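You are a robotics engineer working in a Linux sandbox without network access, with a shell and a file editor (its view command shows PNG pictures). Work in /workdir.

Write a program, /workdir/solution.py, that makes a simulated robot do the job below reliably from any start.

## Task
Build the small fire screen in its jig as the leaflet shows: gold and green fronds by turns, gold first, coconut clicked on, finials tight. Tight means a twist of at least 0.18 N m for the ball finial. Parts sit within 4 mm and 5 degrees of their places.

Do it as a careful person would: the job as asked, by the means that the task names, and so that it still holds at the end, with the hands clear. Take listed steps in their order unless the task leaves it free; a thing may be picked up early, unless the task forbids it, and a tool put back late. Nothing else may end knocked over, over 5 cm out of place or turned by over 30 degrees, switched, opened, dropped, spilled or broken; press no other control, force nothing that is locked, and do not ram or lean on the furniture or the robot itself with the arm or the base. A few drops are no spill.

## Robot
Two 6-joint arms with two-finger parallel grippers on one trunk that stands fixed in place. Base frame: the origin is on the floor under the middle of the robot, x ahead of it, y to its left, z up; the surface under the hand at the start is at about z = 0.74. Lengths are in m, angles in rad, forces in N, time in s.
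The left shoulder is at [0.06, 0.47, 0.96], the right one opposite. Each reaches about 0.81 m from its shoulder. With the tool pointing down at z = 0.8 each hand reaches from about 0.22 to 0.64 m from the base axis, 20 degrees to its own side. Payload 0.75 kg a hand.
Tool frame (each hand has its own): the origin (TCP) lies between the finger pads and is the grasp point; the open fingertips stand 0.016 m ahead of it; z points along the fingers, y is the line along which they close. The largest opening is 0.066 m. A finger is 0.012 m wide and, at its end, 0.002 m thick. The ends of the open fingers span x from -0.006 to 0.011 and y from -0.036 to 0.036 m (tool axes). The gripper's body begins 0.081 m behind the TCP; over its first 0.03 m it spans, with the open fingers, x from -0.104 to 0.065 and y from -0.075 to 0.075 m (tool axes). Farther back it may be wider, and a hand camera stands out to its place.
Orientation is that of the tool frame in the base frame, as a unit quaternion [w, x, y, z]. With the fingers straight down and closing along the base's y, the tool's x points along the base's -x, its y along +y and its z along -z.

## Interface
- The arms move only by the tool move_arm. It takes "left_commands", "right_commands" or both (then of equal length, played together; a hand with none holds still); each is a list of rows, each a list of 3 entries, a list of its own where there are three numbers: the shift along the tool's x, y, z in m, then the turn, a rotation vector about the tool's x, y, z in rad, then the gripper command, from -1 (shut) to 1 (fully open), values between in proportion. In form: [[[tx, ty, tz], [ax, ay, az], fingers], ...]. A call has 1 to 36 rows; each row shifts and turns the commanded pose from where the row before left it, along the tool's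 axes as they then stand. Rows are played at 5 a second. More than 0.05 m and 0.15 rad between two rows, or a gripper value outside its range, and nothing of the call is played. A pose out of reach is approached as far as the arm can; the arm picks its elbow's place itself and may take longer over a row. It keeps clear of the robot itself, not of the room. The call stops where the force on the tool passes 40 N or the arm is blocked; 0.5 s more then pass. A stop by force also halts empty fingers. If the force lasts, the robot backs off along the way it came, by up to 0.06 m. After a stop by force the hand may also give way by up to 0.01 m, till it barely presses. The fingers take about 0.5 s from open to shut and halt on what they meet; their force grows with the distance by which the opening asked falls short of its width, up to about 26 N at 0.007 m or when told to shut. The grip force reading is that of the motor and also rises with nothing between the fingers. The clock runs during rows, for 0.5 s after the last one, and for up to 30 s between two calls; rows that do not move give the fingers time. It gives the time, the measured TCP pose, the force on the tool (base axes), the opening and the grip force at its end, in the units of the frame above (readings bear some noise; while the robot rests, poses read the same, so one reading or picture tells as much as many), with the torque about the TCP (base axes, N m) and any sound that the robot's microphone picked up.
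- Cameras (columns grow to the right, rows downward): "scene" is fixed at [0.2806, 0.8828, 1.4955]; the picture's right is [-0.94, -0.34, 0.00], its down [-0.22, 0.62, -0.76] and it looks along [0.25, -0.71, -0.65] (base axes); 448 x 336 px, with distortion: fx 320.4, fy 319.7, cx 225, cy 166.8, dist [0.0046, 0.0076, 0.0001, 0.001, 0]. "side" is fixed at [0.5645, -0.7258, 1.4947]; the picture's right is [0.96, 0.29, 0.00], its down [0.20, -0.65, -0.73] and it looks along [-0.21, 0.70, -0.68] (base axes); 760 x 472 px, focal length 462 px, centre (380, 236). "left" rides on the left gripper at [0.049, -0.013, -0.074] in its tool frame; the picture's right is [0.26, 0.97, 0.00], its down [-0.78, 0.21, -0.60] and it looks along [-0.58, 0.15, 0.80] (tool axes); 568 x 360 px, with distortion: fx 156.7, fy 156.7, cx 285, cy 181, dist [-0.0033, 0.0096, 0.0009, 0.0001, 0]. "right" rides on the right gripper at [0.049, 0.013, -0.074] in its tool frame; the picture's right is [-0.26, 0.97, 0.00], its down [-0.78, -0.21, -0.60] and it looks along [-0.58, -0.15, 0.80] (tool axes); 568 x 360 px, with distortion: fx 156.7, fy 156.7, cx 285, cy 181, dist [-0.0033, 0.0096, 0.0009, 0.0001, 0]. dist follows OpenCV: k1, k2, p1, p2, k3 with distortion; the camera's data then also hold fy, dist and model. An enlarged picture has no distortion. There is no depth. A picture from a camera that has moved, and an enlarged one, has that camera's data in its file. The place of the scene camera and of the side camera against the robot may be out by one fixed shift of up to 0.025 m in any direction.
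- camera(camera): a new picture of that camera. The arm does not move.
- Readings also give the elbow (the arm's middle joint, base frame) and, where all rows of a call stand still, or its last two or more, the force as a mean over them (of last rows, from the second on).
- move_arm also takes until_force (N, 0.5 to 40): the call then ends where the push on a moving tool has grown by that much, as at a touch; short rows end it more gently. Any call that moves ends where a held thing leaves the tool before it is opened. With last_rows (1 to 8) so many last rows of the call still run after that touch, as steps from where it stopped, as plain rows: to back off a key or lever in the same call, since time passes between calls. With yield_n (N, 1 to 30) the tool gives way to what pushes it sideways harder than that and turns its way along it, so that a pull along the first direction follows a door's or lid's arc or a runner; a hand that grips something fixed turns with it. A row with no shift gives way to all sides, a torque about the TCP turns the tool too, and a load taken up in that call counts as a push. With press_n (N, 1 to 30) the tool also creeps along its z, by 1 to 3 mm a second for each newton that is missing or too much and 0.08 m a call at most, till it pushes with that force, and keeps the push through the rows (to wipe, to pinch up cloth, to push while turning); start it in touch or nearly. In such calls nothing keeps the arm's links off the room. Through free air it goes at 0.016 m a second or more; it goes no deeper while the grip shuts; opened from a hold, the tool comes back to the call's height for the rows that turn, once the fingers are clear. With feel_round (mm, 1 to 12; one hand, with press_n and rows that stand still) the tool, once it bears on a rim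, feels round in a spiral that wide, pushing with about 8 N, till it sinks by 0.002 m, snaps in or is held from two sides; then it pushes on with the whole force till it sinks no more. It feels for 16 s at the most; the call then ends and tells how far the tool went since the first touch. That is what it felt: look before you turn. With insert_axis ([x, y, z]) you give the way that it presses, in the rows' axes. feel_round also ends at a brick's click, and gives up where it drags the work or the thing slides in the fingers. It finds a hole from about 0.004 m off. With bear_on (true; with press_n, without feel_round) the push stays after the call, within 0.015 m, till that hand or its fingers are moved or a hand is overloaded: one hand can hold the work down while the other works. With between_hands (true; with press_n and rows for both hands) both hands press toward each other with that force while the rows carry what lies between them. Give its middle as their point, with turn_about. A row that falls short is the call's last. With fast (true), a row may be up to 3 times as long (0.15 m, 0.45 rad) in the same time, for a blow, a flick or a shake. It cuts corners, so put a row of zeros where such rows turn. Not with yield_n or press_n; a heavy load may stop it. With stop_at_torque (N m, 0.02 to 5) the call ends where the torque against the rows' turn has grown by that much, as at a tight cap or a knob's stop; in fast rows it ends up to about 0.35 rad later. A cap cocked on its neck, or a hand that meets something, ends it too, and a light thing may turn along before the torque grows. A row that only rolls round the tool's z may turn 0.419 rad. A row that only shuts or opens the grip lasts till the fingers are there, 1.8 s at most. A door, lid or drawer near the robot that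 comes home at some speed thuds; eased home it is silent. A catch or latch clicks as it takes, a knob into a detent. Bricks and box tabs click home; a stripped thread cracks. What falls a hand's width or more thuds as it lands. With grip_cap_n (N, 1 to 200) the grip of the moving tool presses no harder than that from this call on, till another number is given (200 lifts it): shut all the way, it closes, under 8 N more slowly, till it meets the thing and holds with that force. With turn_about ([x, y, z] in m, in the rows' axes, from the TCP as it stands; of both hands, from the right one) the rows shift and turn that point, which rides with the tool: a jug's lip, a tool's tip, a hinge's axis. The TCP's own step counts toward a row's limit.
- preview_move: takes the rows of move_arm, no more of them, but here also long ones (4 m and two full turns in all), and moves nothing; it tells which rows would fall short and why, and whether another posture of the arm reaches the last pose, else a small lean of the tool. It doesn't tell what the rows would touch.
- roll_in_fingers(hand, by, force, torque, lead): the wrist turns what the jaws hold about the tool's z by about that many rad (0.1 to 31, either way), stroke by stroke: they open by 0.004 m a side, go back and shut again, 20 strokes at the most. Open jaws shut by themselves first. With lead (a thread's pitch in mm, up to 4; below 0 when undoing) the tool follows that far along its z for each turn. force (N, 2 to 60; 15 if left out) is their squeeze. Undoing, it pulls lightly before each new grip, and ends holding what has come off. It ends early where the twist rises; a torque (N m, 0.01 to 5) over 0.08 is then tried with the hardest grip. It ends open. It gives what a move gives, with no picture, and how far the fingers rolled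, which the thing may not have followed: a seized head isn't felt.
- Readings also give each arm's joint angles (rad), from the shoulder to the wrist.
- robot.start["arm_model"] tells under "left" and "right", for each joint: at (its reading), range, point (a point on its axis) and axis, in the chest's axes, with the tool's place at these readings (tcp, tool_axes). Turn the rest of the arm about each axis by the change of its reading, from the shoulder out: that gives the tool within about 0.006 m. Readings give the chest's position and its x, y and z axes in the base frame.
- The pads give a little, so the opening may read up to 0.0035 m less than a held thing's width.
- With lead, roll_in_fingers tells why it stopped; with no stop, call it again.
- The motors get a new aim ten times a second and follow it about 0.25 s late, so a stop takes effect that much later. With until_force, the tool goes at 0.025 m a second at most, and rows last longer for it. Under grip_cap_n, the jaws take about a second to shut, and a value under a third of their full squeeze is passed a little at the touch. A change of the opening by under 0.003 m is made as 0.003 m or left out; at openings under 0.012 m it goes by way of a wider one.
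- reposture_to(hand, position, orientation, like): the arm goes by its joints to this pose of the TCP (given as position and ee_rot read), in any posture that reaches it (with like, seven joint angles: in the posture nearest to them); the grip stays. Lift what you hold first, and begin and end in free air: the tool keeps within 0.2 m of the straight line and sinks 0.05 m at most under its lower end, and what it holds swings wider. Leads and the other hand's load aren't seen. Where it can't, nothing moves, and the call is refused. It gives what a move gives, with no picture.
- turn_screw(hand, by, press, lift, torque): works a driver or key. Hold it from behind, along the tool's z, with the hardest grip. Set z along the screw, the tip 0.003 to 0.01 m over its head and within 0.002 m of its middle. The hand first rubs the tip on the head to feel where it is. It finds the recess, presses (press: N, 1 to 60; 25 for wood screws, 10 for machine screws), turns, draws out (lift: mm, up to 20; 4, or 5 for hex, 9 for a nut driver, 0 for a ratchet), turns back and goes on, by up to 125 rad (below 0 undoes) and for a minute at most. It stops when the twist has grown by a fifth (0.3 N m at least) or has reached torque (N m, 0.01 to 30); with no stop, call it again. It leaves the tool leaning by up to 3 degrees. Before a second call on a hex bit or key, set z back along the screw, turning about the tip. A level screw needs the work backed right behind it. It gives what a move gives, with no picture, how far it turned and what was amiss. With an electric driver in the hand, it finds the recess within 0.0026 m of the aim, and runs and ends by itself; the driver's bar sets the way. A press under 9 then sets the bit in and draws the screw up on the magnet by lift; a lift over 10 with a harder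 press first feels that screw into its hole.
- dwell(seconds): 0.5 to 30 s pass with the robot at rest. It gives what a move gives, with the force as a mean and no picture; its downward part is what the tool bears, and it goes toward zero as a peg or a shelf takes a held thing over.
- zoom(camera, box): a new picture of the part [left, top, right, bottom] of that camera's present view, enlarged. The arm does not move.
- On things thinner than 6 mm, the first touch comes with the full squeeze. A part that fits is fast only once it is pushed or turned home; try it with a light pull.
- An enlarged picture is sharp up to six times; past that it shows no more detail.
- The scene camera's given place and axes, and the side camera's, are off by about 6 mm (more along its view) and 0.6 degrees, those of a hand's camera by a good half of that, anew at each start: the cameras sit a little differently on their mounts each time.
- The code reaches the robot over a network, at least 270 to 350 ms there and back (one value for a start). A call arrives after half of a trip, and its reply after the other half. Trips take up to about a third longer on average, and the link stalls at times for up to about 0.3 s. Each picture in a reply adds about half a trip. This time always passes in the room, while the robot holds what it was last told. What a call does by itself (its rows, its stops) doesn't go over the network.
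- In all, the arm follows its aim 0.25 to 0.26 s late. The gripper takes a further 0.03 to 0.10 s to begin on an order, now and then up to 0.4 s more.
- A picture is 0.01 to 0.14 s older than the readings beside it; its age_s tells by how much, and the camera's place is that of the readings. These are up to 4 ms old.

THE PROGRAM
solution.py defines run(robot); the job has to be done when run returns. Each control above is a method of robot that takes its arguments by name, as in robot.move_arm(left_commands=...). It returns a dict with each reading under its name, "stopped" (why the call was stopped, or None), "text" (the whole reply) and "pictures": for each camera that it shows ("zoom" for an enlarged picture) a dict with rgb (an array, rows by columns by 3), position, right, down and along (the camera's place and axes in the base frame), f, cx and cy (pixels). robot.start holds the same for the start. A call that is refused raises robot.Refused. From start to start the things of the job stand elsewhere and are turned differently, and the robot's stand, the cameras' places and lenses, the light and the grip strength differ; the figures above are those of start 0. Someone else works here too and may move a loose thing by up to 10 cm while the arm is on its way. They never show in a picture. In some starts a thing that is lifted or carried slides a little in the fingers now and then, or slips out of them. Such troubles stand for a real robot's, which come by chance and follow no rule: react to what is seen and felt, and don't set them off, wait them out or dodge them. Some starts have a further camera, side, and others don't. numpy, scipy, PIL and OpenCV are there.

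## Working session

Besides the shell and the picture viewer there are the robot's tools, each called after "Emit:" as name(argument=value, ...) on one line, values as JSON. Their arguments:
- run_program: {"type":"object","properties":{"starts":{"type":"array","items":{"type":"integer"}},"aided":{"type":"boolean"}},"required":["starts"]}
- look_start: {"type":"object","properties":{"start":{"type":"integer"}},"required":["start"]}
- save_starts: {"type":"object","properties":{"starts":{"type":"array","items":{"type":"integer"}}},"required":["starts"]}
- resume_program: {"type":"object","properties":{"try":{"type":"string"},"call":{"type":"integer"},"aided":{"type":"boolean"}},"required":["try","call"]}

Start 0 reads:
time_s: 0.0
left_position: [0.3399, 0.0938, 1.0247]
left_ee_rot: [-0.005, 0.002, 1.0, 0.007]
left_wrist_force: [-1.1, 0.2, -0.7]
left_wrist_torque: [0.02, -0.01, 0.02]
left_grip_width: 0.0659
left_gripper_force: 0.1
left_joint angles: [0.93, 0.405, 0.0, 1.126, 0.0, 1.63, 0.927]
left_elbow: [0.1629, 0.331, 1.212]
right_position: [0.3732, -0.1865, 1.0064]
right_ee_rot: [-0.005, -0.002, 1.0, -0.005]
right_wrist_force: [0.4, 0.0, 0.4]
right_wrist_torque: [-0.03, 0.02, -0.02]
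right_grip_width: 0.0659
right_gripper_force: 0.0
right_joint angles: [0.737, 0.232, 0.0, 1.447, 0.0, 1.478, 0.731]
right_elbow: [0.1541, -0.3849, 1.2381]
chest position: [0.0, -0.0, 0.9598]
chest axes: [[1.0, 0.0004, 0.0], [-0.0004, 1.0, 0.0], [0.0, 0.0, 1.0]]
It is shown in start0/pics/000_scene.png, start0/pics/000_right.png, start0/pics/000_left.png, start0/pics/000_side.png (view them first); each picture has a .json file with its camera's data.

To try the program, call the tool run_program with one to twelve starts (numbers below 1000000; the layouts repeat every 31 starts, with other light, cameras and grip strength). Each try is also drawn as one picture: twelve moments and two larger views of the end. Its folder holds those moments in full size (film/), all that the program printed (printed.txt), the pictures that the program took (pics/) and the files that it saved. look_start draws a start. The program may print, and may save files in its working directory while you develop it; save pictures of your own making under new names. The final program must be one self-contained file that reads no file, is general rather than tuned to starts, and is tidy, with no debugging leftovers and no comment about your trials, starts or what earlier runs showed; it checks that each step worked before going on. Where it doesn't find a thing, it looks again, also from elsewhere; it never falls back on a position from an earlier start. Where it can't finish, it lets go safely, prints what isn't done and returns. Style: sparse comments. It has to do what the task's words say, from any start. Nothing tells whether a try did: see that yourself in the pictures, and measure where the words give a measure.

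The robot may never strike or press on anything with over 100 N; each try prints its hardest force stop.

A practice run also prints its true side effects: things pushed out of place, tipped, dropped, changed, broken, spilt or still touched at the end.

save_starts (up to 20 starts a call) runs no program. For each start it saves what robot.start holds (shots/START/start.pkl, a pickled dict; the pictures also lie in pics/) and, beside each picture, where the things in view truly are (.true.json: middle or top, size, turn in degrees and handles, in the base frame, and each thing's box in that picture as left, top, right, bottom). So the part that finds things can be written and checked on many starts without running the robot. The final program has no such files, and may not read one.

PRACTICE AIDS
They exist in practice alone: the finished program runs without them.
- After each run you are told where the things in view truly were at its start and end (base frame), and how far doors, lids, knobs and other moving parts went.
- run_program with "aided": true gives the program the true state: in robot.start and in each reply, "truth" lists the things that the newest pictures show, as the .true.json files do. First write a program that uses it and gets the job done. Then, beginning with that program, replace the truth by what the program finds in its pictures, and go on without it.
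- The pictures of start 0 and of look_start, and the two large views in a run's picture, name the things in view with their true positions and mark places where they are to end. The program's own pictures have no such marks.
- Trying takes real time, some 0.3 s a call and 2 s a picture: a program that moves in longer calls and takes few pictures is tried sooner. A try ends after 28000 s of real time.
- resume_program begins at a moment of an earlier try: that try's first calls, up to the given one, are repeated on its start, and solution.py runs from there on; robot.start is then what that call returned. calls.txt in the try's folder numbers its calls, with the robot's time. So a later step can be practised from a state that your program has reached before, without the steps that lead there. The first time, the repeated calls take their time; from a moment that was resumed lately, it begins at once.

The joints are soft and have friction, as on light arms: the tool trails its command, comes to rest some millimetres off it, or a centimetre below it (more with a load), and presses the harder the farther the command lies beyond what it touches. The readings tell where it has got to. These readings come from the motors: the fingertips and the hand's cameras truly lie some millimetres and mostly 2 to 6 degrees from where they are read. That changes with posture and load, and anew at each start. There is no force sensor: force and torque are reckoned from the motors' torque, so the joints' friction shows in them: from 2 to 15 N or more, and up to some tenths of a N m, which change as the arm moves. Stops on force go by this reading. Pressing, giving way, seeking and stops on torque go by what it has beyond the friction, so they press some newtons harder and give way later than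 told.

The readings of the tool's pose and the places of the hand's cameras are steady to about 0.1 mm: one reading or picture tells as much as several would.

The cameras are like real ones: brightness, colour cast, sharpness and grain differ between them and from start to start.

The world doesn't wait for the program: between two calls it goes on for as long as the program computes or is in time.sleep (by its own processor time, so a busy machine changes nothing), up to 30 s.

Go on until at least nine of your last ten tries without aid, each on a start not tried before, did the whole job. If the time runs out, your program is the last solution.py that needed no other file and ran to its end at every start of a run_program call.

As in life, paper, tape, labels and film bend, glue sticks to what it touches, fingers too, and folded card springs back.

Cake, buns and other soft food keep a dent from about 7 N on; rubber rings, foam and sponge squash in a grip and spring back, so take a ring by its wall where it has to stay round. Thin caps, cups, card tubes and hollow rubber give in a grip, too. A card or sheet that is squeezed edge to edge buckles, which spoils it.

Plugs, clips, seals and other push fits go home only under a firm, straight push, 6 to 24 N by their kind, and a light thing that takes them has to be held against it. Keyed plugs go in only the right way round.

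```bash
cd /workdir; ls -laR . | head -50; cat start0/pics/*.json; nproc; free -g; python3 -V; pip list 2>/dev/null | head -50
```

```text
.:
total 16
drwxr-xr-x  4 agent agent 4096 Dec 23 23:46 .
drwxr-xr-x 22 root  root  4096 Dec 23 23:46 ..
drwxr-xr-x  2 agent agent 4096 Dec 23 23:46 pics
drwxr-xr-x  3 agent agent 4096 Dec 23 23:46 start0

./pics:
total 8
drwxr-xr-x 2 agent agent 4096 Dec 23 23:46 .
drwxr-xr-x 4 agent agent 4096 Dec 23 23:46 ..

./start0:
total 12
drwxr-xr-x 3 agent agent 4096 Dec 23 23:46 .
drwxr-xr-x 4 agent agent 4096 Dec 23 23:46 ..
drwxr-xr-x 2 agent agent 4096 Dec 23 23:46 pics

./start0/pics:
total 1472
drwxr-xr-x 2 agent agent   4096 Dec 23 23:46 .
drwxr-xr-x 3 agent agent   4096 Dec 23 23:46 ..
-rw-r--r-- 1 agent agent    275 Jan  1  1970 000_left.json
-rw-r--r-- 1 agent agent 316803 Jan  1  1970 000_left.png
-rw-r--r-- 1 agent agent    277 Jan  1  1970 000_right.json
-rw-r--r-- 1 agent agent 318120 Jan  1  1970 000_right.png
-rw-r--r-- 1 agent agent    274 Jan  1  1970 000_scene.json
-rw-r--r-- 1 agent agent 272198 Jan  1  1970 000_scene.png
-rw-r--r-- 1 agent agent    198 Jan  1  1970 000_side.json
-rw-r--r-- 1 agent agent 565550 Jan  1  1970 000_side.png
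{"position": [0.2927, 0.0797, 1.0989], "right": [-0.2532, 0.9672, 0.0156], "down": [0.7832, 0.1955, 0.5902], "along": [0.5679, 0.1616, -0.807], "f": 156.7, "cx": 285.0, "cy": 181.0, "fy": 156.7, "dist": [-0.0033, 0.0096, 0.0009, 0.0001, 0], "model": "radial", "age_s": 0.044}{"position": [0.3249, -0.1738, 1.0806], "right": [0.2519, 0.9676, -0.014], "down": [0.7831, -0.1954, 0.5903], "along": [0.5686, -0.1597, -0.807], "f": 156.7, "cx": 285.0, "cy": 181.0, "fy": 156.7, "dist": [-0.0033, 0.0096, 0.0009, 0.0001, 0], "model": "radial", "age_s": 0.029}{"position": [0.2806, 0.8828, 1.4955], "right": [-0.942, -0.3355, 0.0], "down": [-0.2195, 0.6165, -0.7561], "along": [0.2537, -0.7123, -0.6544], "f": 320.4, "cx": 225.0, "cy": 166.8, "fy": 319.7, "dist": [0.0046, 0.0076, 0.0001, 0.001, 0], "model": "radial", "age_s": 0.097}{"position": [0.5645, -0.7258, 1.4947], "right": [0.9559, 0.2936, 0.0], "down": [0.1999, -0.6511, -0.7322], "along": [-0.2149, 0.6999, -0.6811], "f": 461.9, "cx": 380.0, "cy": 236.0, "age_s": 0.101}2
               total        used        free      shared  buff/cache   available
Mem:               3           0           3           0           0           3
Swap:              0           0           0
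Python 3.13.15
```

View /workdir/start0/pics/000_scene.png

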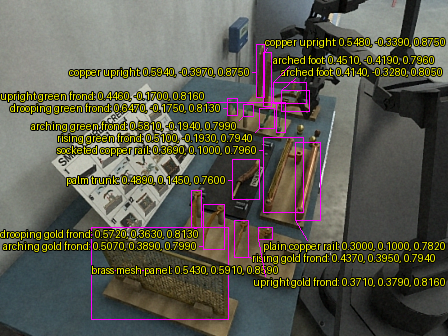

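View /workdir/start0/pics/000_right.png

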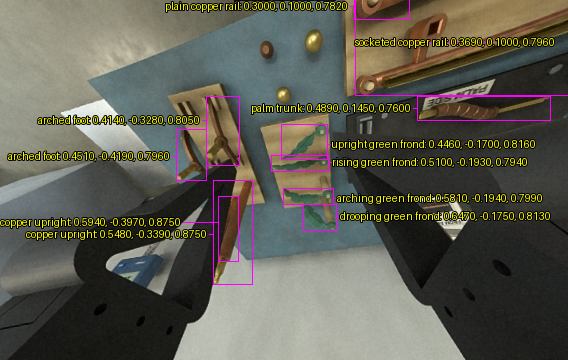

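View /workdir/start0/pics/000_left.png

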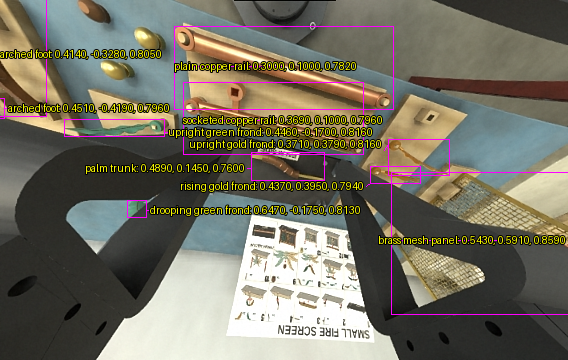

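View /workdir/start0/pics/000_side.png

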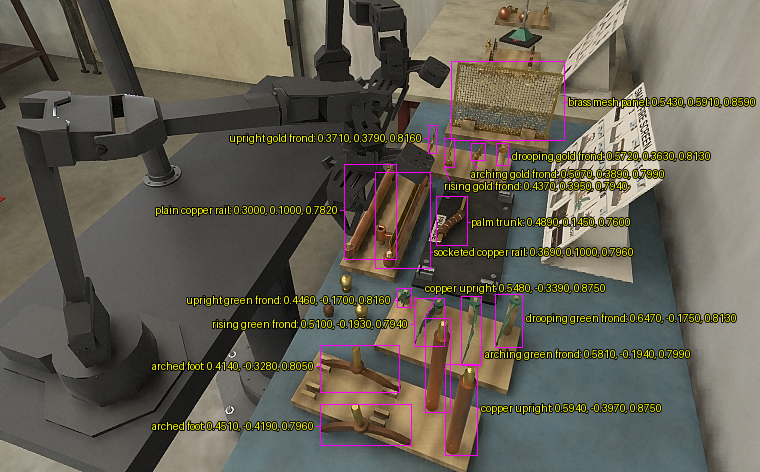

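Emit:
save_starts(starts=[0,1,2,3,4,5,6,7,8,9,10,11,12,13,14,15,16,17,18,19])

```text
shots/0: start.pkl, pics/000_scene.true.json, pics/000_right.true.json, pics/000_left.true.json, pics/000_side.true.json
shots/1: start.pkl, pics/000_scene.true.json, pics/000_right.true.json, pics/000_left.true.json, pics/000_side.true.json
shots/2: start.pkl, pics/000_scene.true.json, pics/000_right.true.json, pics/000_left.true.json, pics/000_side.true.json
shots/3: start.pkl, pics/000_scene.true.json, pics/000_right.true.json, pics/000_left.true.json, pics/000_side.true.json
shots/4: start.pkl, pics/000_scene.true.json, pics/000_right.true.json, pics/000_left.true.json, pics/000_side.true.json
shots/5: start.pkl, pics/000_scene.true.json, pics/000_right.true.json, pics/000_left.true.json, pics/000_side.true.json
shots/6: start.pkl, pics/000_scene.true.json, pics/000_right.true.json, pics/000_left.true.json, pics/000_side.true.json
shots/7: start.pkl, pics/000_scene.true.json, pics/000_right.true.json, pics/000_left.true.json, pics/000_side.true.json
shots/8: start.pkl, pics/000_scene.true.json, pics/000_right.true.json, pics/000_left.true.json, pics/000_side.true.json
shots/9: start.pkl, pics/000_scene.true.json, pics/000_right.true.json, pics/000_left.true.json, pics/000_side.true.json
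shots/10: start.pkl, pics/000_scene.true.json, pics/000_right.true.json, pics/000_left.true.json, pics/000_side.true.json
shots/11: start.pkl, pics/000_scene.true.json, pics/000_right.true.json, pics/000_left.true.json, pics/000_side.true.json
shots/12: start.pkl, pics/000_scene.true.json, pics/000_right.true.json, pics/000_left.true.json, pics/000_side.true.json
shots/13: start.pkl, pics/000_scene.true.json, pics/000_right.true.json, pics/000_left.true.json, pics/000_side.true.json
shots/14: start.pkl, pics/000_scene.true.json, pics/000_right.true.json, pics/000_left.true.json, pics/000_side.true.json
shots/15: start.pkl, pics/000_scene.true.json, pics/000_right.true.json, pics/000_left.true.json, pics/000_side.true.json
shots/16: start.pkl, pics/000_scene.true.json, pics/000_right.true.json, pics/000_left.true.json, pics/000_side.true.json
shots/17: start.pkl, pics/000_scene.true.json, pics/000_right.true.json, pics/000_left.true.json, pics/000_side.true.json
shots/18: start.pkl, pics/000_scene.true.json, pics/000_right.true.json, pics/000_left.true.json, pics/000_side.true.json
shots/19: start.pkl, pics/000_scene.true.json, pics/000_right.true.json, pics/000_left.true.json, pics/000_side.true.json
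```

```bash
cd /workdir; ls -R shots/0; for f in shots/0/pics/*.true.json; do echo $f; cat $f; echo; done; python3 -c "
import pickle
d=pickle.load(open('shots/0/start.pkl','rb'))
for k,v in d.items():
    if k!='pictures': print(k,v)
    else:
        for c,p in v.items(): print(c,{a:(b if a!='rgb' else b.shape) for a,b in p.items()})
"
```

```text
shots/0:
pics
start.pkl

shots/0/pics:
000_left.json
000_left.png
000_left.true.json
000_right.json
000_right.png
000_right.true.json
000_scene.json
000_scene.png
000_scene.true.json
000_side.json
000_side.png
000_side.true.json
shots/0/pics/000_left.true.json
{"time_s": 0.0, "things": [{"name": "socketed copper rail", "centre": [0.369, 0.1, 0.796], "size": [0.345, 0.066, 0.044], "yaw": -90.0, "tilt": 0, "foot_top_z": [0.774, 0.818], "box": [183, 82, 363, 154]}, {"name": "plain copper rail", "centre": [0.3, 0.1, 0.782], "size": [0.345, 0.024, 0.036], "yaw": -90.0, "tilt": 0, "foot_top_z": [0.764, 0.8], "box": [174, 26, 393, 109]}, {"name": "arched foot", "centre": [0.414, -0.328, 0.805], "size": [0.024, 0.15, 0.094], "yaw": -94.0, "tilt": 0, "foot_top_z": [0.758, 0.852], "box": [-47, -9, 46, 116]}, {"name": "copper upright", "centre": [0.548, -0.339, 0.875], "size": [0.022, 0.022, 0.235], "yaw": -94.0, "tilt": 0, "foot_top_z": [0.758, 0.993]}, {"name": "arched foot", "centre": [0.451, -0.419, 0.796], "size": [0.024, 0.15, 0.094], "yaw": 96.0, "tilt": 8, "foot_top_z": [0.74, 0.853], "box": [-30, 98, 4, 118]}, {"name": "copper upright", "centre": [0.594, -0.397, 0.875], "size": [0.022, 0.022, 0.235], "yaw": -94.0, "tilt": 0, "foot_top_z": [0.758, 0.993]}, {"name": "brass mesh panel", "centre": [0.543, 0.591, 0.859], "size": [0.292, 0.005, 0.202], "yaw": 0.0, "tilt": 2, "foot_top_z": [0.758, 0.961], "box": [391, 172, 607, 314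]}, {"name": "palm trunk", "centre": [0.489, 0.145, 0.76], "size": [0.052, 0.022, 0.197], "yaw": -179.0, "tilt": 92, "foot_top_z": [0.745, 0.776], "box": [251, 152, 324, 180]}, {"name": "drooping gold frond", "centre": [0.572, 0.363, 0.813], "size": [0.073, 0.026, 0.086], "yaw": -92.0, "tilt": 2, "foot_top_z": [0.769, 0.857]}, {"name": "arching gold frond", "centre": [0.507, 0.389, 0.799], "size": [0.119, 0.023, 0.06], "yaw": -92.0, "tilt": 3, "foot_top_z": [0.765, 0.832]}, {"name": "rising gold frond", "centre": [0.437, 0.395, 0.794], "size": [0.124, 0.025, 0.041], "yaw": -92.0, "tilt": 3, "foot_top_z": [0.771, 0.817], "box": [370, 166, 420, 183]}, {"name": "upright gold frond", "centre": [0.371, 0.379, 0.816], "size": [0.086, 0.023, 0.078], "yaw": -92.0, "tilt": 2, "foot_top_z": [0.775, 0.857], "box": [388, 139, 449, 175]}, {"name": "drooping green frond", "centre": [0.647, -0.175, 0.813], "size": [0.073, 0.026, 0.085], "yaw": -94.0, "tilt": 2, "foot_top_z": [0.769, 0.857], "box": [127, 200, 146, 217]}, {"name": "arching green frond", "centre": [0.581, -0.194, 0.799], "size": [0.119, 0.023, 0.06], "yaw": -94.0, "tilt": 3, "foot_top_z": [0.765, 0.832]}, {"name": "rising green frond", "centre": [0.51, -0.193, 0.794], "size": [0.124, 0.025, 0.041], "yaw": -94.0, "tilt": 3, "foot_top_z": [0.771, 0.817]}, {"name": "upright green frond", "centre": [0.446, -0.17, 0.816], "size": [0.086, 0.023, 0.078], "yaw": -94.0, "tilt": 2, "foot_top_z": [0.775, 0.857], "box": [64, 119, 164, 136]}]}
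shots/0/pics/000_right.true.json
{"time_s": 0.0, "things": [{"name": "socketed copper rail", "centre": [0.369, 0.1, 0.796], "size": [0.345, 0.066, 0.044], "yaw": -90.0, "tilt": 0, "foot_top_z": [0.774, 0.818], "box": [355, -12, 618, 95]}, {"name": "plain copper rail", "centre": [0.3, 0.1, 0.782], "size": [0.345, 0.024, 0.036], "yaw": -90.0, "tilt": 0, "foot_top_z": [0.764, 0.8], "box": [354, -2, 409, 19]}, {"name": "arched foot", "centre": [0.414, -0.328, 0.805], "size": [0.024, 0.15, 0.094], "yaw": -94.0, "tilt": 0, "foot_top_z": [0.758, 0.852], "box": [206, 96, 239, 165]}, {"name": "copper upright", "centre": [0.548, -0.339, 0.875], "size": [0.022, 0.022, 0.235], "yaw": -94.0, "tilt": 0, "foot_top_z": [0.758, 0.993], "box": [213, 180, 252, 284]}, {"name": "arched foot", "centre": [0.451, -0.419, 0.796], "size": [0.024, 0.15, 0.094], "yaw": 96.0, "tilt": 8, "foot_top_z": [0.74, 0.853], "box": [176, 129, 206, 180]}, {"name": "copper upright", "centre": [0.594, -0.397, 0.875], "size": [0.022, 0.022, 0.235], "yaw": -94.0, "tilt": 0, "foot_top_z": [0.758, 0.993], "box": [218, 196, 238, 261]}, {"name": "brass mesh panel", "centre": [0.543, 0.591, 0.859], "size": [0.292, 0.005, 0.202], "yaw": 0.0, "tilt": 2, "foot_top_z": [0.758, 0.961]}, {"name": "palm trunk", "centre": [0.489, 0.145, 0.76], "size": [0.052, 0.022, 0.197], "yaw": -179.0, "tilt": 92, "foot_top_z": [0.745, 0.776], "box": [417, 96, 550, 120]}, {"name": "drooping gold frond", "centre": [0.572, 0.363, 0.813], "size": [0.073, 0.026, 0.086], "yaw": -92.0, "tilt": 2, "foot_top_z": [0.769, 0.857]}, {"name": "arching gold frond", "centre": [0.507, 0.389, 0.799], "size": [0.119, 0.023, 0.06], "yaw": -92.0, "tilt": 3, "foot_top_z": [0.765, 0.832]}, {"name": "rising gold frond", "centre": [0.437, 0.395, 0.794], "size": [0.124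, 0.025, 0.041], "yaw": -92.0, "tilt": 3, "foot_top_z": [0.771, 0.817]}, {"name": "upright gold frond", "centre": [0.371, 0.379, 0.816], "size": [0.086, 0.023, 0.078], "yaw": -92.0, "tilt": 2, "foot_top_z": [0.775, 0.857]}, {"name": "drooping green frond", "centre": [0.647, -0.175, 0.813], "size": [0.073, 0.026, 0.085], "yaw": -94.0, "tilt": 2, "foot_top_z": [0.769, 0.857], "box": [303, 204, 336, 230]}, {"name": "arching green frond", "centre": [0.581, -0.194, 0.799], "size": [0.119, 0.023, 0.06], "yaw": -94.0, "tilt": 3, "foot_top_z": [0.765, 0.832], "box": [283, 188, 333, 204]}, {"name": "rising green frond", "centre": [0.51, -0.193, 0.794], "size": [0.124, 0.025, 0.041], "yaw": -94.0, "tilt": 3, "foot_top_z": [0.771, 0.817], "box": [271, 155, 328, 171]}, {"name": "upright green frond", "centre": [0.446, -0.17, 0.816], "size": [0.086, 0.023, 0.078], "yaw": -94.0, "tilt": 2, "foot_top_z": [0.775, 0.857], "box": [281, 124, 327, 159]}]}
shots/0/pics/000_scene.true.json
{"time_s": 0.0, "things": [{"name": "socketed copper rail", "centre": [0.369, 0.1, 0.796], "size": [0.345, 0.066, 0.044], "yaw": -90.0, "tilt": 0, "foot_top_z": [0.774, 0.818], "box": [263, 137, 303, 212]}, {"name": "plain copper rail", "centre": [0.3, 0.1, 0.782], "size": [0.345, 0.024, 0.036], "yaw": -90.0, "tilt": 0, "foot_top_z": [0.764, 0.8], "box": [295, 142, 320, 220]}, {"name": "arched foot", "centre": [0.414, -0.328, 0.805], "size": [0.024, 0.15, 0.094], "yaw": -94.0, "tilt": 0, "foot_top_z": [0.758, 0.852], "box": [281, 90, 309, 111]}, {"name": "copper upright", "centre": [0.548, -0.339, 0.875], "size": [0.022, 0.022, 0.235], "yaw": -94.0, "tilt": 0, "foot_top_z": [0.758, 0.993], "box": [263, 52, 271, 106]}, {"name": "arched foot", "centre": [0.451, -0.419, 0.796], "size": [0.024, 0.15, 0.094], "yaw":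 96.0, "tilt": 8, "foot_top_z": [0.74, 0.853], "box": [273, 82, 306, 103]}, {"name": "copper upright", "centre": [0.594, -0.397, 0.875], "size": [0.022, 0.022, 0.235], "yaw": -94.0, "tilt": 0, "foot_top_z": [0.758, 0.993], "box": [256, 44, 264, 97]}, {"name": "brass mesh panel", "centre": [0.543, 0.591, 0.859], "size": [0.292, 0.005, 0.202], "yaw": 0.0, "tilt": 2, "foot_top_z": [0.758, 0.961], "box": [91, 227, 228, 319]}, {"name": "palm trunk", "centre": [0.489, 0.145, 0.76], "size": [0.052, 0.022, 0.197], "yaw": -179.0, "tilt": 92, "foot_top_z": [0.745, 0.776], "box": [232, 159, 259, 199]}, {"name": "drooping gold frond", "centre": [0.572, 0.363, 0.813], "size": [0.073, 0.026, 0.086], "yaw": -92.0, "tilt": 2, "foot_top_z": [0.769, 0.857], "box": [191, 190, 201, 227]}, {"name": "arching gold frond", "centre": [0.507, 0.389, 0.799], "size": [0.119, 0.023, 0.06], "yaw": -92.0, "tilt": 3, "foot_top_z": [0.765, 0.832], "box": [203, 204, 224, 249]}, {"name": "rising gold frond", "centre": [0.437, 0.395, 0.794], "size": [0.124, 0.025, 0.041], "yaw": -92.0, "tilt": 3, "foot_top_z": [0.771, 0.817], "box": [234, 220, 248, 257]}, {"name": "upright gold frond", "centre": [0.371, 0.379, 0.816], "size": [0.086, 0.023, 0.078], "yaw": -92.0, "tilt": 2, "foot_top_z": [0.775, 0.857], "box": [258, 227, 272, 239]}, {"name": "drooping green frond", "centre": [0.647, -0.175, 0.813], "size": [0.073, 0.026, 0.085], "yaw": -94.0, "tilt": 2, "foot_top_z": [0.769, 0.857], "box": [227, 98, 237, 115]}, {"name": "arching green frond", "centre": [0.581, -0.194, 0.799], "size": [0.119, 0.023, 0.06], "yaw": -94.0, "tilt": 3, "foot_top_z": [0.765, 0.832], "box": [243, 104, 253, 116]}, {"name": "rising green frond", "centre": [0.51, -0.193, 0.794], "size": [0.124, 0.025, 0.041], "yaw": -94.0, "tilt": 3,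 "foot_top_z": [0.771, 0.817], "box": [259, 108, 274, 128]}, {"name": "upright green frond", "centre": [0.446, -0.17, 0.816], "size": [0.086, 0.023, 0.078], "yaw": -94.0, "tilt": 2, "foot_top_z": [0.775, 0.857], "box": [276, 102, 285, 132]}]}
shots/0/pics/000_side.true.json
{"time_s": 0.0, "things": [{"name": "socketed copper rail", "centre": [0.369, 0.1, 0.796], "size": [0.345, 0.066, 0.044], "yaw": -90.0, "tilt": 0, "foot_top_z": [0.774, 0.818], "box": [375, 172, 430, 268]}, {"name": "plain copper rail", "centre": [0.3, 0.1, 0.782], "size": [0.345, 0.024, 0.036], "yaw": -90.0, "tilt": 0, "foot_top_z": [0.764, 0.8], "box": [344, 164, 396, 259]}, {"name": "arched foot", "centre": [0.414, -0.328, 0.805], "size": [0.024, 0.15, 0.094], "yaw": -94.0, "tilt": 0, "foot_top_z": [0.758, 0.852], "box": [320, 345, 399, 392]}, {"name": "copper upright", "centre": [0.548, -0.339, 0.875], "size": [0.022, 0.022, 0.235], "yaw": -94.0, "tilt": 0, "foot_top_z": [0.758, 0.993], "box": [425, 318, 450, 412]}, {"name": "arched foot", "centre": [0.451, -0.419, 0.796], "size": [0.024, 0.15, 0.094], "yaw": 96.0, "tilt": 8, "foot_top_z": [0.74, 0.853], "box": [320, 404, 411, 445]}, {"name": "copper upright", "centre": [0.594, -0.397, 0.875], "size": [0.022, 0.022, 0.235], "yaw": -94.0, "tilt": 0, "foot_top_z": [0.758, 0.993], "box": [445, 364, 477, 455]}, {"name": "brass mesh panel", "centre": [0.543, 0.591, 0.859], "size": [0.292, 0.005, 0.202], "yaw": 0.0, "tilt": 2, "foot_top_z": [0.758, 0.961], "box": [451, 61, 564, 140]}, {"name": "palm trunk", "centre": [0.489, 0.145, 0.76], "size": [0.052, 0.022, 0.197], "yaw": -179.0, "tilt": 92, "foot_top_z": [0.745, 0.776], "box": [436, 196, 467, 245]}, {"name": "drooping gold frond", "centre": [0.572, 0.363, 0.813], "size": [0.073, 0.026, 0.086], "yaw":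 -92.0, "tilt": 2, "foot_top_z": [0.769, 0.857], "box": [496, 143, 508, 165]}, {"name": "arching gold frond", "centre": [0.507, 0.389, 0.799], "size": [0.119, 0.023, 0.06], "yaw": -92.0, "tilt": 3, "foot_top_z": [0.765, 0.832], "box": [471, 143, 485, 160]}, {"name": "rising gold frond", "centre": [0.437, 0.395, 0.794], "size": [0.124, 0.025, 0.041], "yaw": -92.0, "tilt": 3, "foot_top_z": [0.771, 0.817], "box": [444, 138, 454, 167]}, {"name": "upright gold frond", "centre": [0.371, 0.379, 0.816], "size": [0.086, 0.023, 0.078], "yaw": -92.0, "tilt": 2, "foot_top_z": [0.775, 0.857], "box": [428, 125, 436, 153]}, {"name": "drooping green frond", "centre": [0.647, -0.175, 0.813], "size": [0.073, 0.026, 0.085], "yaw": -94.0, "tilt": 2, "foot_top_z": [0.769, 0.857], "box": [495, 294, 522, 347]}, {"name": "arching green frond", "centre": [0.581, -0.194, 0.799], "size": [0.119, 0.023, 0.06], "yaw": -94.0, "tilt": 3, "foot_top_z": [0.765, 0.832], "box": [461, 296, 481, 365]}, {"name": "rising green frond", "centre": [0.51, -0.193, 0.794], "size": [0.124, 0.025, 0.041], "yaw": -94.0, "tilt": 3, "foot_top_z": [0.771, 0.817], "box": [414, 298, 444, 346]}, {"name": "upright green frond", "centre": [0.446, -0.17, 0.816], "size": [0.086, 0.023, 0.078], "yaw": -94.0, "tilt": 2, "foot_top_z": [0.775, 0.857], "box": [397, 288, 411, 307]}]}
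stopped None
text time_s: 0.0
left_position: [0.3399, 0.0938, 1.0247]
left_ee_rot: [-0.005, 0.002, 1.0, 0.007]
left_wrist_force: [-1.1, 0.2, -0.7]
left_wrist_torque: [0.02, -0.01, 0.02]
left_grip_width: 0.0659
left_gripper_force: 0.1
left_joint angles: [0.93, 0.405, 0.0, 1.126, 0.0, 1.63, 0.927]
left_elbow: [0.1629, 0.331, 1.212]
right_position: [0.3732, -0.1865, 1.0064]
right_ee_rot: [-0.005, -0.002, 1.0, -0.005]
right_wrist_force: [0.4, 0.0, 0.4]
right_wrist_torque: [-0.03, 0.02, -0.02]
right_grip_width: 0.0659
right_gripper_force: 0.0
right_joint angles: [0.737, 0.232, 0.0, 1.447, 0.0, 1.478, 0.731]
right_elbow: [0.1541, -0.3849, 1.2381]
chest position: [0.0, -0.0, 0.9598]
chest axes: [[1.0, 0.0004, 0.0], [-0.0004, 1.0, 0.0], [0.0, 0.0, 1.0]]
time_s 0.0
left_position [0.3399, 0.0938, 1.0247]
left_ee_rot [-0.005, 0.002, 1.0, 0.007]
left_wrist_force [-1.1, 0.2, -0.7]
left_wrist_torque [0.02, -0.01, 0.02]
left_grip_width 0.0659
left_gripper_force 0.1
left_joint angles [0.93, 0.405, 0.0, 1.126, 0.0, 1.63, 0.927]
left_elbow [0.1629, 0.331, 1.212]
right_position [0.3732, -0.1865, 1.0064]
right_ee_rot [-0.005, -0.002, 1.0, -0.005]
right_wrist_force [0.4, 0.0, 0.4]
right_wrist_torque [-0.03, 0.02, -0.02]
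right_grip_width 0.0659
right_gripper_force 0.0
right_joint angles [0.737, 0.232, 0.0, 1.447, 0.0, 1.478, 0.731]
right_elbow [0.1541, -0.3849, 1.2381]
chest position [0.0, -0.0, 0.9598]
chest axes [[1.0, 0.0004, 0.0], [-0.0004, 1.0, 0.0], [0.0, 0.0, 1.0]]
scene {'position': array([0.2806, 0.8828, 1.4955]), 'right': array([-0.942 , -0.3355,  0.    ]), 'down': array([-0.2195,  0.6165, -0.7561]), 'along': array([ 0.2537, -0.7123, -0.6544]), 'f': 320.4, 'cx': 225.0, 'cy': 166.8, 'fy': 319.7, 'dist': array([0.0046, 0.0076, 0.0001, 0.001 , 0.    ]), 'model': 'radial', 'age_s': 0.097, 'rgb': (336, 448, 3)}
right {'position': array([ 0.3249, -0.1738,  1.0806]), 'right': array([ 0.2519,  0.9676, -0.014 ]), 'down': array([ 0.7831, -0.1954,  0.5903]), 'along': array([ 0.5686, -0.1597, -0.807 ]), 'f': 156.7, 'cx': 285.0, 'cy': 181.0, 'fy': 156.7, 'dist': array([-0.0033,  0.0096,  0.0009,  0.0001,  0.    ]), 'model': 'radial', 'age_s': 0.029, 'rgb': (360, 568, 3)}
left {'position': array([0.2927, 0.0797, 1.0989]), 'right': array([-0.2532,  0.9672,  0.0156]), 'down': array([0.7832, 0.1955, 0.5902]), 'along': array([ 0.5679,  0.1616, -0.807 ]), 'f': 156.7, 'cx': 285.0, 'cy': 181.0, 'fy': 156.7, 'dist': array([-0.0033,  0.0096,  0.0009,  0.0001,  0.    ]), 'model': 'radial', 'age_s': 0.044, 'rgb': (360, 568, 3)}
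side {'position': array([ 0.5645, -0.7258,  1.4947]), 'right': array([0.9559, 0.2936, 0.    ]), 'down': array([ 0.1999, -0.6511, -0.7322]), 'along': array([-0.2149,  0.6999, -0.6811]), 'f': 461.9, 'cx': 380.0, 'cy': 236.0, 'age_s': 0.101, 'rgb': (472, 760, 3)}
arm_model {'left': {'at': [0.93061, 0.40509, 0.0, 1.12504, 0.00087, 1.63014, 0.92677], 'range': [[-3.05433, 3.05433], [-1.81514, 1.22173], [0.0, 0.0], [0.03491, 3.10669], [-3.05433, 3.05433], [-1.8326, 2.19911], [-3.05433, 3.05433]], 'point': [[0.06, 0.47, -0.048], [0.06, 0.47, 0.0], [0.06, 0.47, 0.0], [0.1633, 0.3313, 0.2523], [0.2827, 0.171, 0.2604], [0.3424, 0.0909, 0.2645], [0.3411, 0.0924, 0.1598]], 'axis': [[0.0, 0.0, -1.0], [0.802, 0.5974, 0.0], [0.0, 0.0, 0.0], [0.802, 0.5974, 0.0], [-0.5969, 0.8013, -0.0408], [0.802, 0.5973, -0.0008], [0.0117, -0.0144, 0.9998]], 'slides': [False, False, False, False, False, False, False], 'tcp': [0.3401, 0.0938, 0.0648], 'tool_axes': [[-0.9999, 0.003, 0.0109], [0.0032, 0.9999, 0.0143], [-0.0109, 0.0144, -0.9998]]}, 'right': {'at': [0.73601, 0.23178, 0.0, 1.44601, -0.00035, 1.47899, 0.73147], 'range': [[-3.05433, 3.05433], [-1.81514, 1.22173], [0.0, 0.0], [0.03491, 3.10669], [-3.05433, 3.05433], [-1.8326, 2.19911], [-3.05433, 3.05433]], 'point': [[0.06, -0.47, -0.0481], [0.06, -0.47, 0.0], [0.06, -0.47, 0.0], [0.154, -0.3848, 0.2783], [0.3014, -0.2514, 0.2569], [0.3751, -0.1846, 0.2463], [0.374, -0.1857, 0.1415]], 'axis': [[0.0, 0.0, 1.0], [-0.6713, 0.7412, 0.0], [0.0, 0.0, 0.0], [-0.6713, 0.7412, 0.0], [0.737, 0.6674, -0.1068], [-0.6713, 0.7412, -0.0004], [-0.011, -0.0104, -0.9999]], 'slides': [False, False, False, False, False, False, False], 'tcp': [0.373, -0.1867, 0.0465], 'tool_axes': [[-0.9999, -0.0036, 0.0102], [-0.0037, 0.9999, -0.0104], [-0.0102, -0.0104, -0.9999]]}}
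```

```bash
cd /workdir; mkdir -p v; cat > mont.py <<'E'
import sys
from PIL import Image, ImageDraw
def mont(files,out,cols=2,scale=1,labels=True):
    ims=[Image.open(f).convert('RGB') for f in files]
    ims=[i.resize((int(i.width*scale),int(i.height*scale)),Image.LANCZOS) for i in ims]
    w=max(i.width for i in ims);h=max(i.height for i in ims)
    rows=(len(ims)+cols-1)//cols
    M=Image.new('RGB',(w*cols,h*rows))
    for k,i in enumerate(ims):
        if labels: ImageDraw.Draw(i).text((2,2),'/'.join(files[k].split('/')[-3:]),fill=(255,255,0))
        M.paste(i,((k%cols)*w,(k//cols)*h))
    M.save(out)
if __name__=='__main__':
    mont(sys.argv[4:],sys.argv[1],int(sys.argv[2]),float(sys.argv[3]))
E
python3 mont.py v/a.png 1 2 shots/0/pics/000_side.png; python3 mont.py v/b.png 2 1 shots/{1,2,3,4,5,6}/pics/000_side.png
```

```text
(no output)
```

View /workdir/v/a.png

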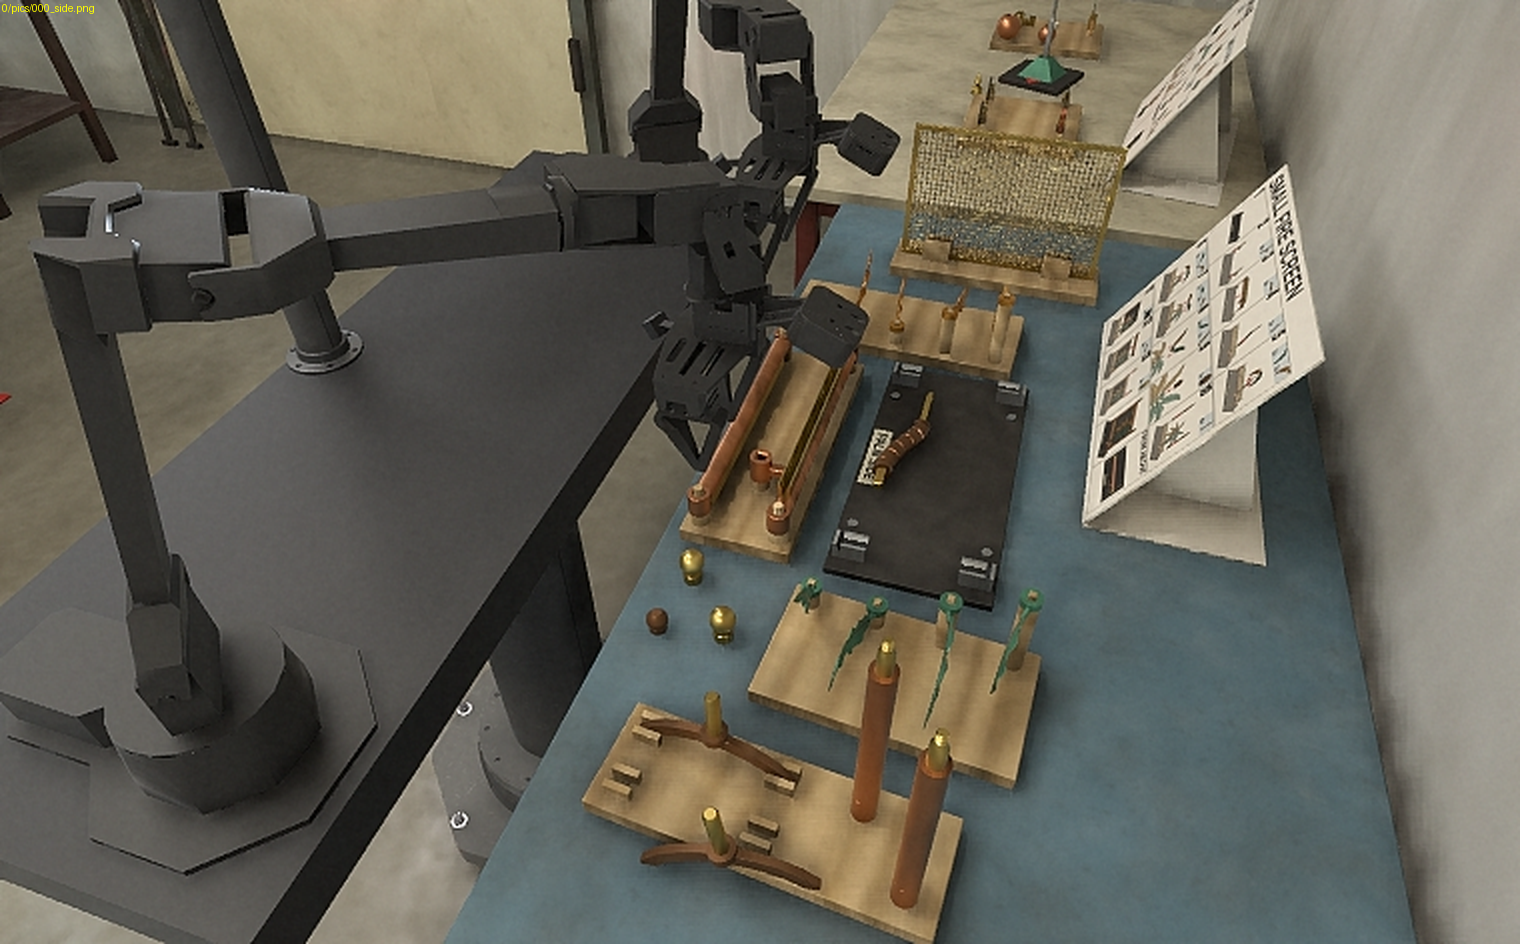

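View /workdir/v/b.png

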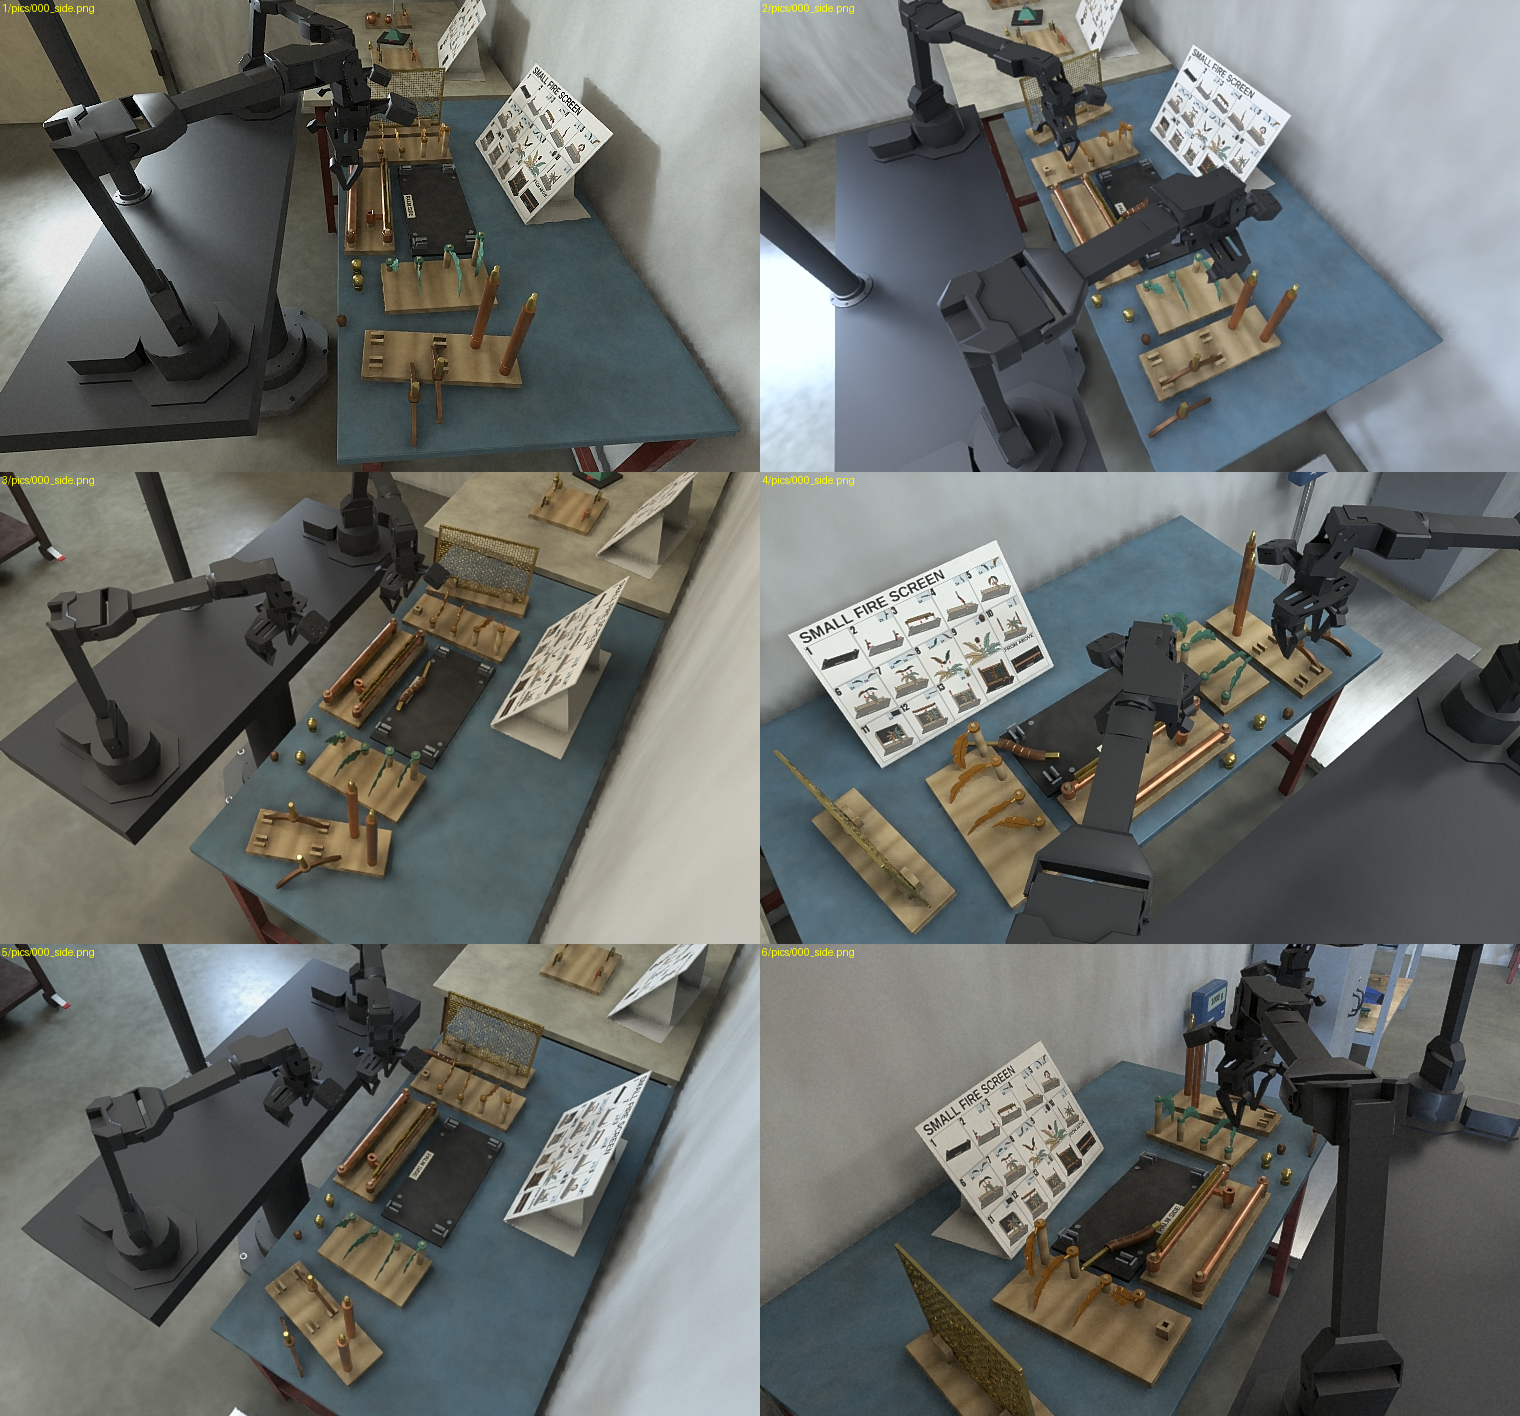

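Emit:
save_starts(starts=[20,21,22,23,24,25,26,27,28,29,30,31,32,33,34,35,36,37,38,39])

```text
shots/20: start.pkl, pics/000_scene.true.json, pics/000_right.true.json, pics/000_left.true.json, pics/000_side.true.json
shots/21: start.pkl, pics/000_scene.true.json, pics/000_right.true.json, pics/000_left.true.json, pics/000_side.true.json
shots/22: start.pkl, pics/000_scene.true.json, pics/000_right.true.json, pics/000_left.true.json, pics/000_side.true.json
shots/23: start.pkl, pics/000_scene.true.json, pics/000_right.true.json, pics/000_left.true.json, pics/000_side.true.json
shots/24: start.pkl, pics/000_scene.true.json, pics/000_right.true.json, pics/000_left.true.json, pics/000_side.true.json
shots/25: start.pkl, pics/000_scene.true.json, pics/000_right.true.json, pics/000_left.true.json, pics/000_side.true.json
shots/26: start.pkl, pics/000_scene.true.json, pics/000_right.true.json, pics/000_left.true.json, pics/000_side.true.json
shots/27: start.pkl, pics/000_scene.true.json, pics/000_right.true.json, pics/000_left.true.json, pics/000_side.true.json
shots/28: start.pkl, pics/000_scene.true.json, pics/000_right.true.json, pics/000_left.true.json, pics/000_side.true.json
shots/29: start.pkl, pics/000_scene.true.json, pics/000_right.true.json, pics/000_left.true.json, pics/000_side.true.json
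shots/30: start.pkl, pics/000_scene.true.json, pics/000_right.true.json, pics/000_left.true.json, pics/000_side.true.json
shots/31: start.pkl, pics/000_scene.true.json, pics/000_right.true.json, pics/000_left.true.json, pics/000_side.true.json
shots/32: start.pkl, pics/000_scene.true.json, pics/000_right.true.json, pics/000_left.true.json, pics/000_side.true.json
shots/33: start.pkl, pics/000_scene.true.json, pics/000_right.true.json, pics/000_left.true.json, pics/000_side.true.json
shots/34: start.pkl, pics/000_scene.true.json, pics/000_right.true.json, pics/000_left.true.json, pics/000_side.true.json
shots/35: start.pkl, pics/000_scene.true.json, pics/000_right.true.json, pics/000_left.true.json, pics/000_side.true.json
shots/36: start.pkl, pics/000_scene.true.json, pics/000_right.true.json, pics/000_left.true.json, pics/000_side.true.json
shots/37: start.pkl, pics/000_scene.true.json, pics/000_right.true.json, pics/000_left.true.json, pics/000_side.true.json
shots/38: start.pkl, pics/000_scene.true.json, pics/000_right.true.json, pics/000_left.true.json, pics/000_side.true.json
shots/39: start.pkl, pics/000_scene.true.json, pics/000_right.true.json, pics/000_left.true.json, pics/000_side.true.json
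```

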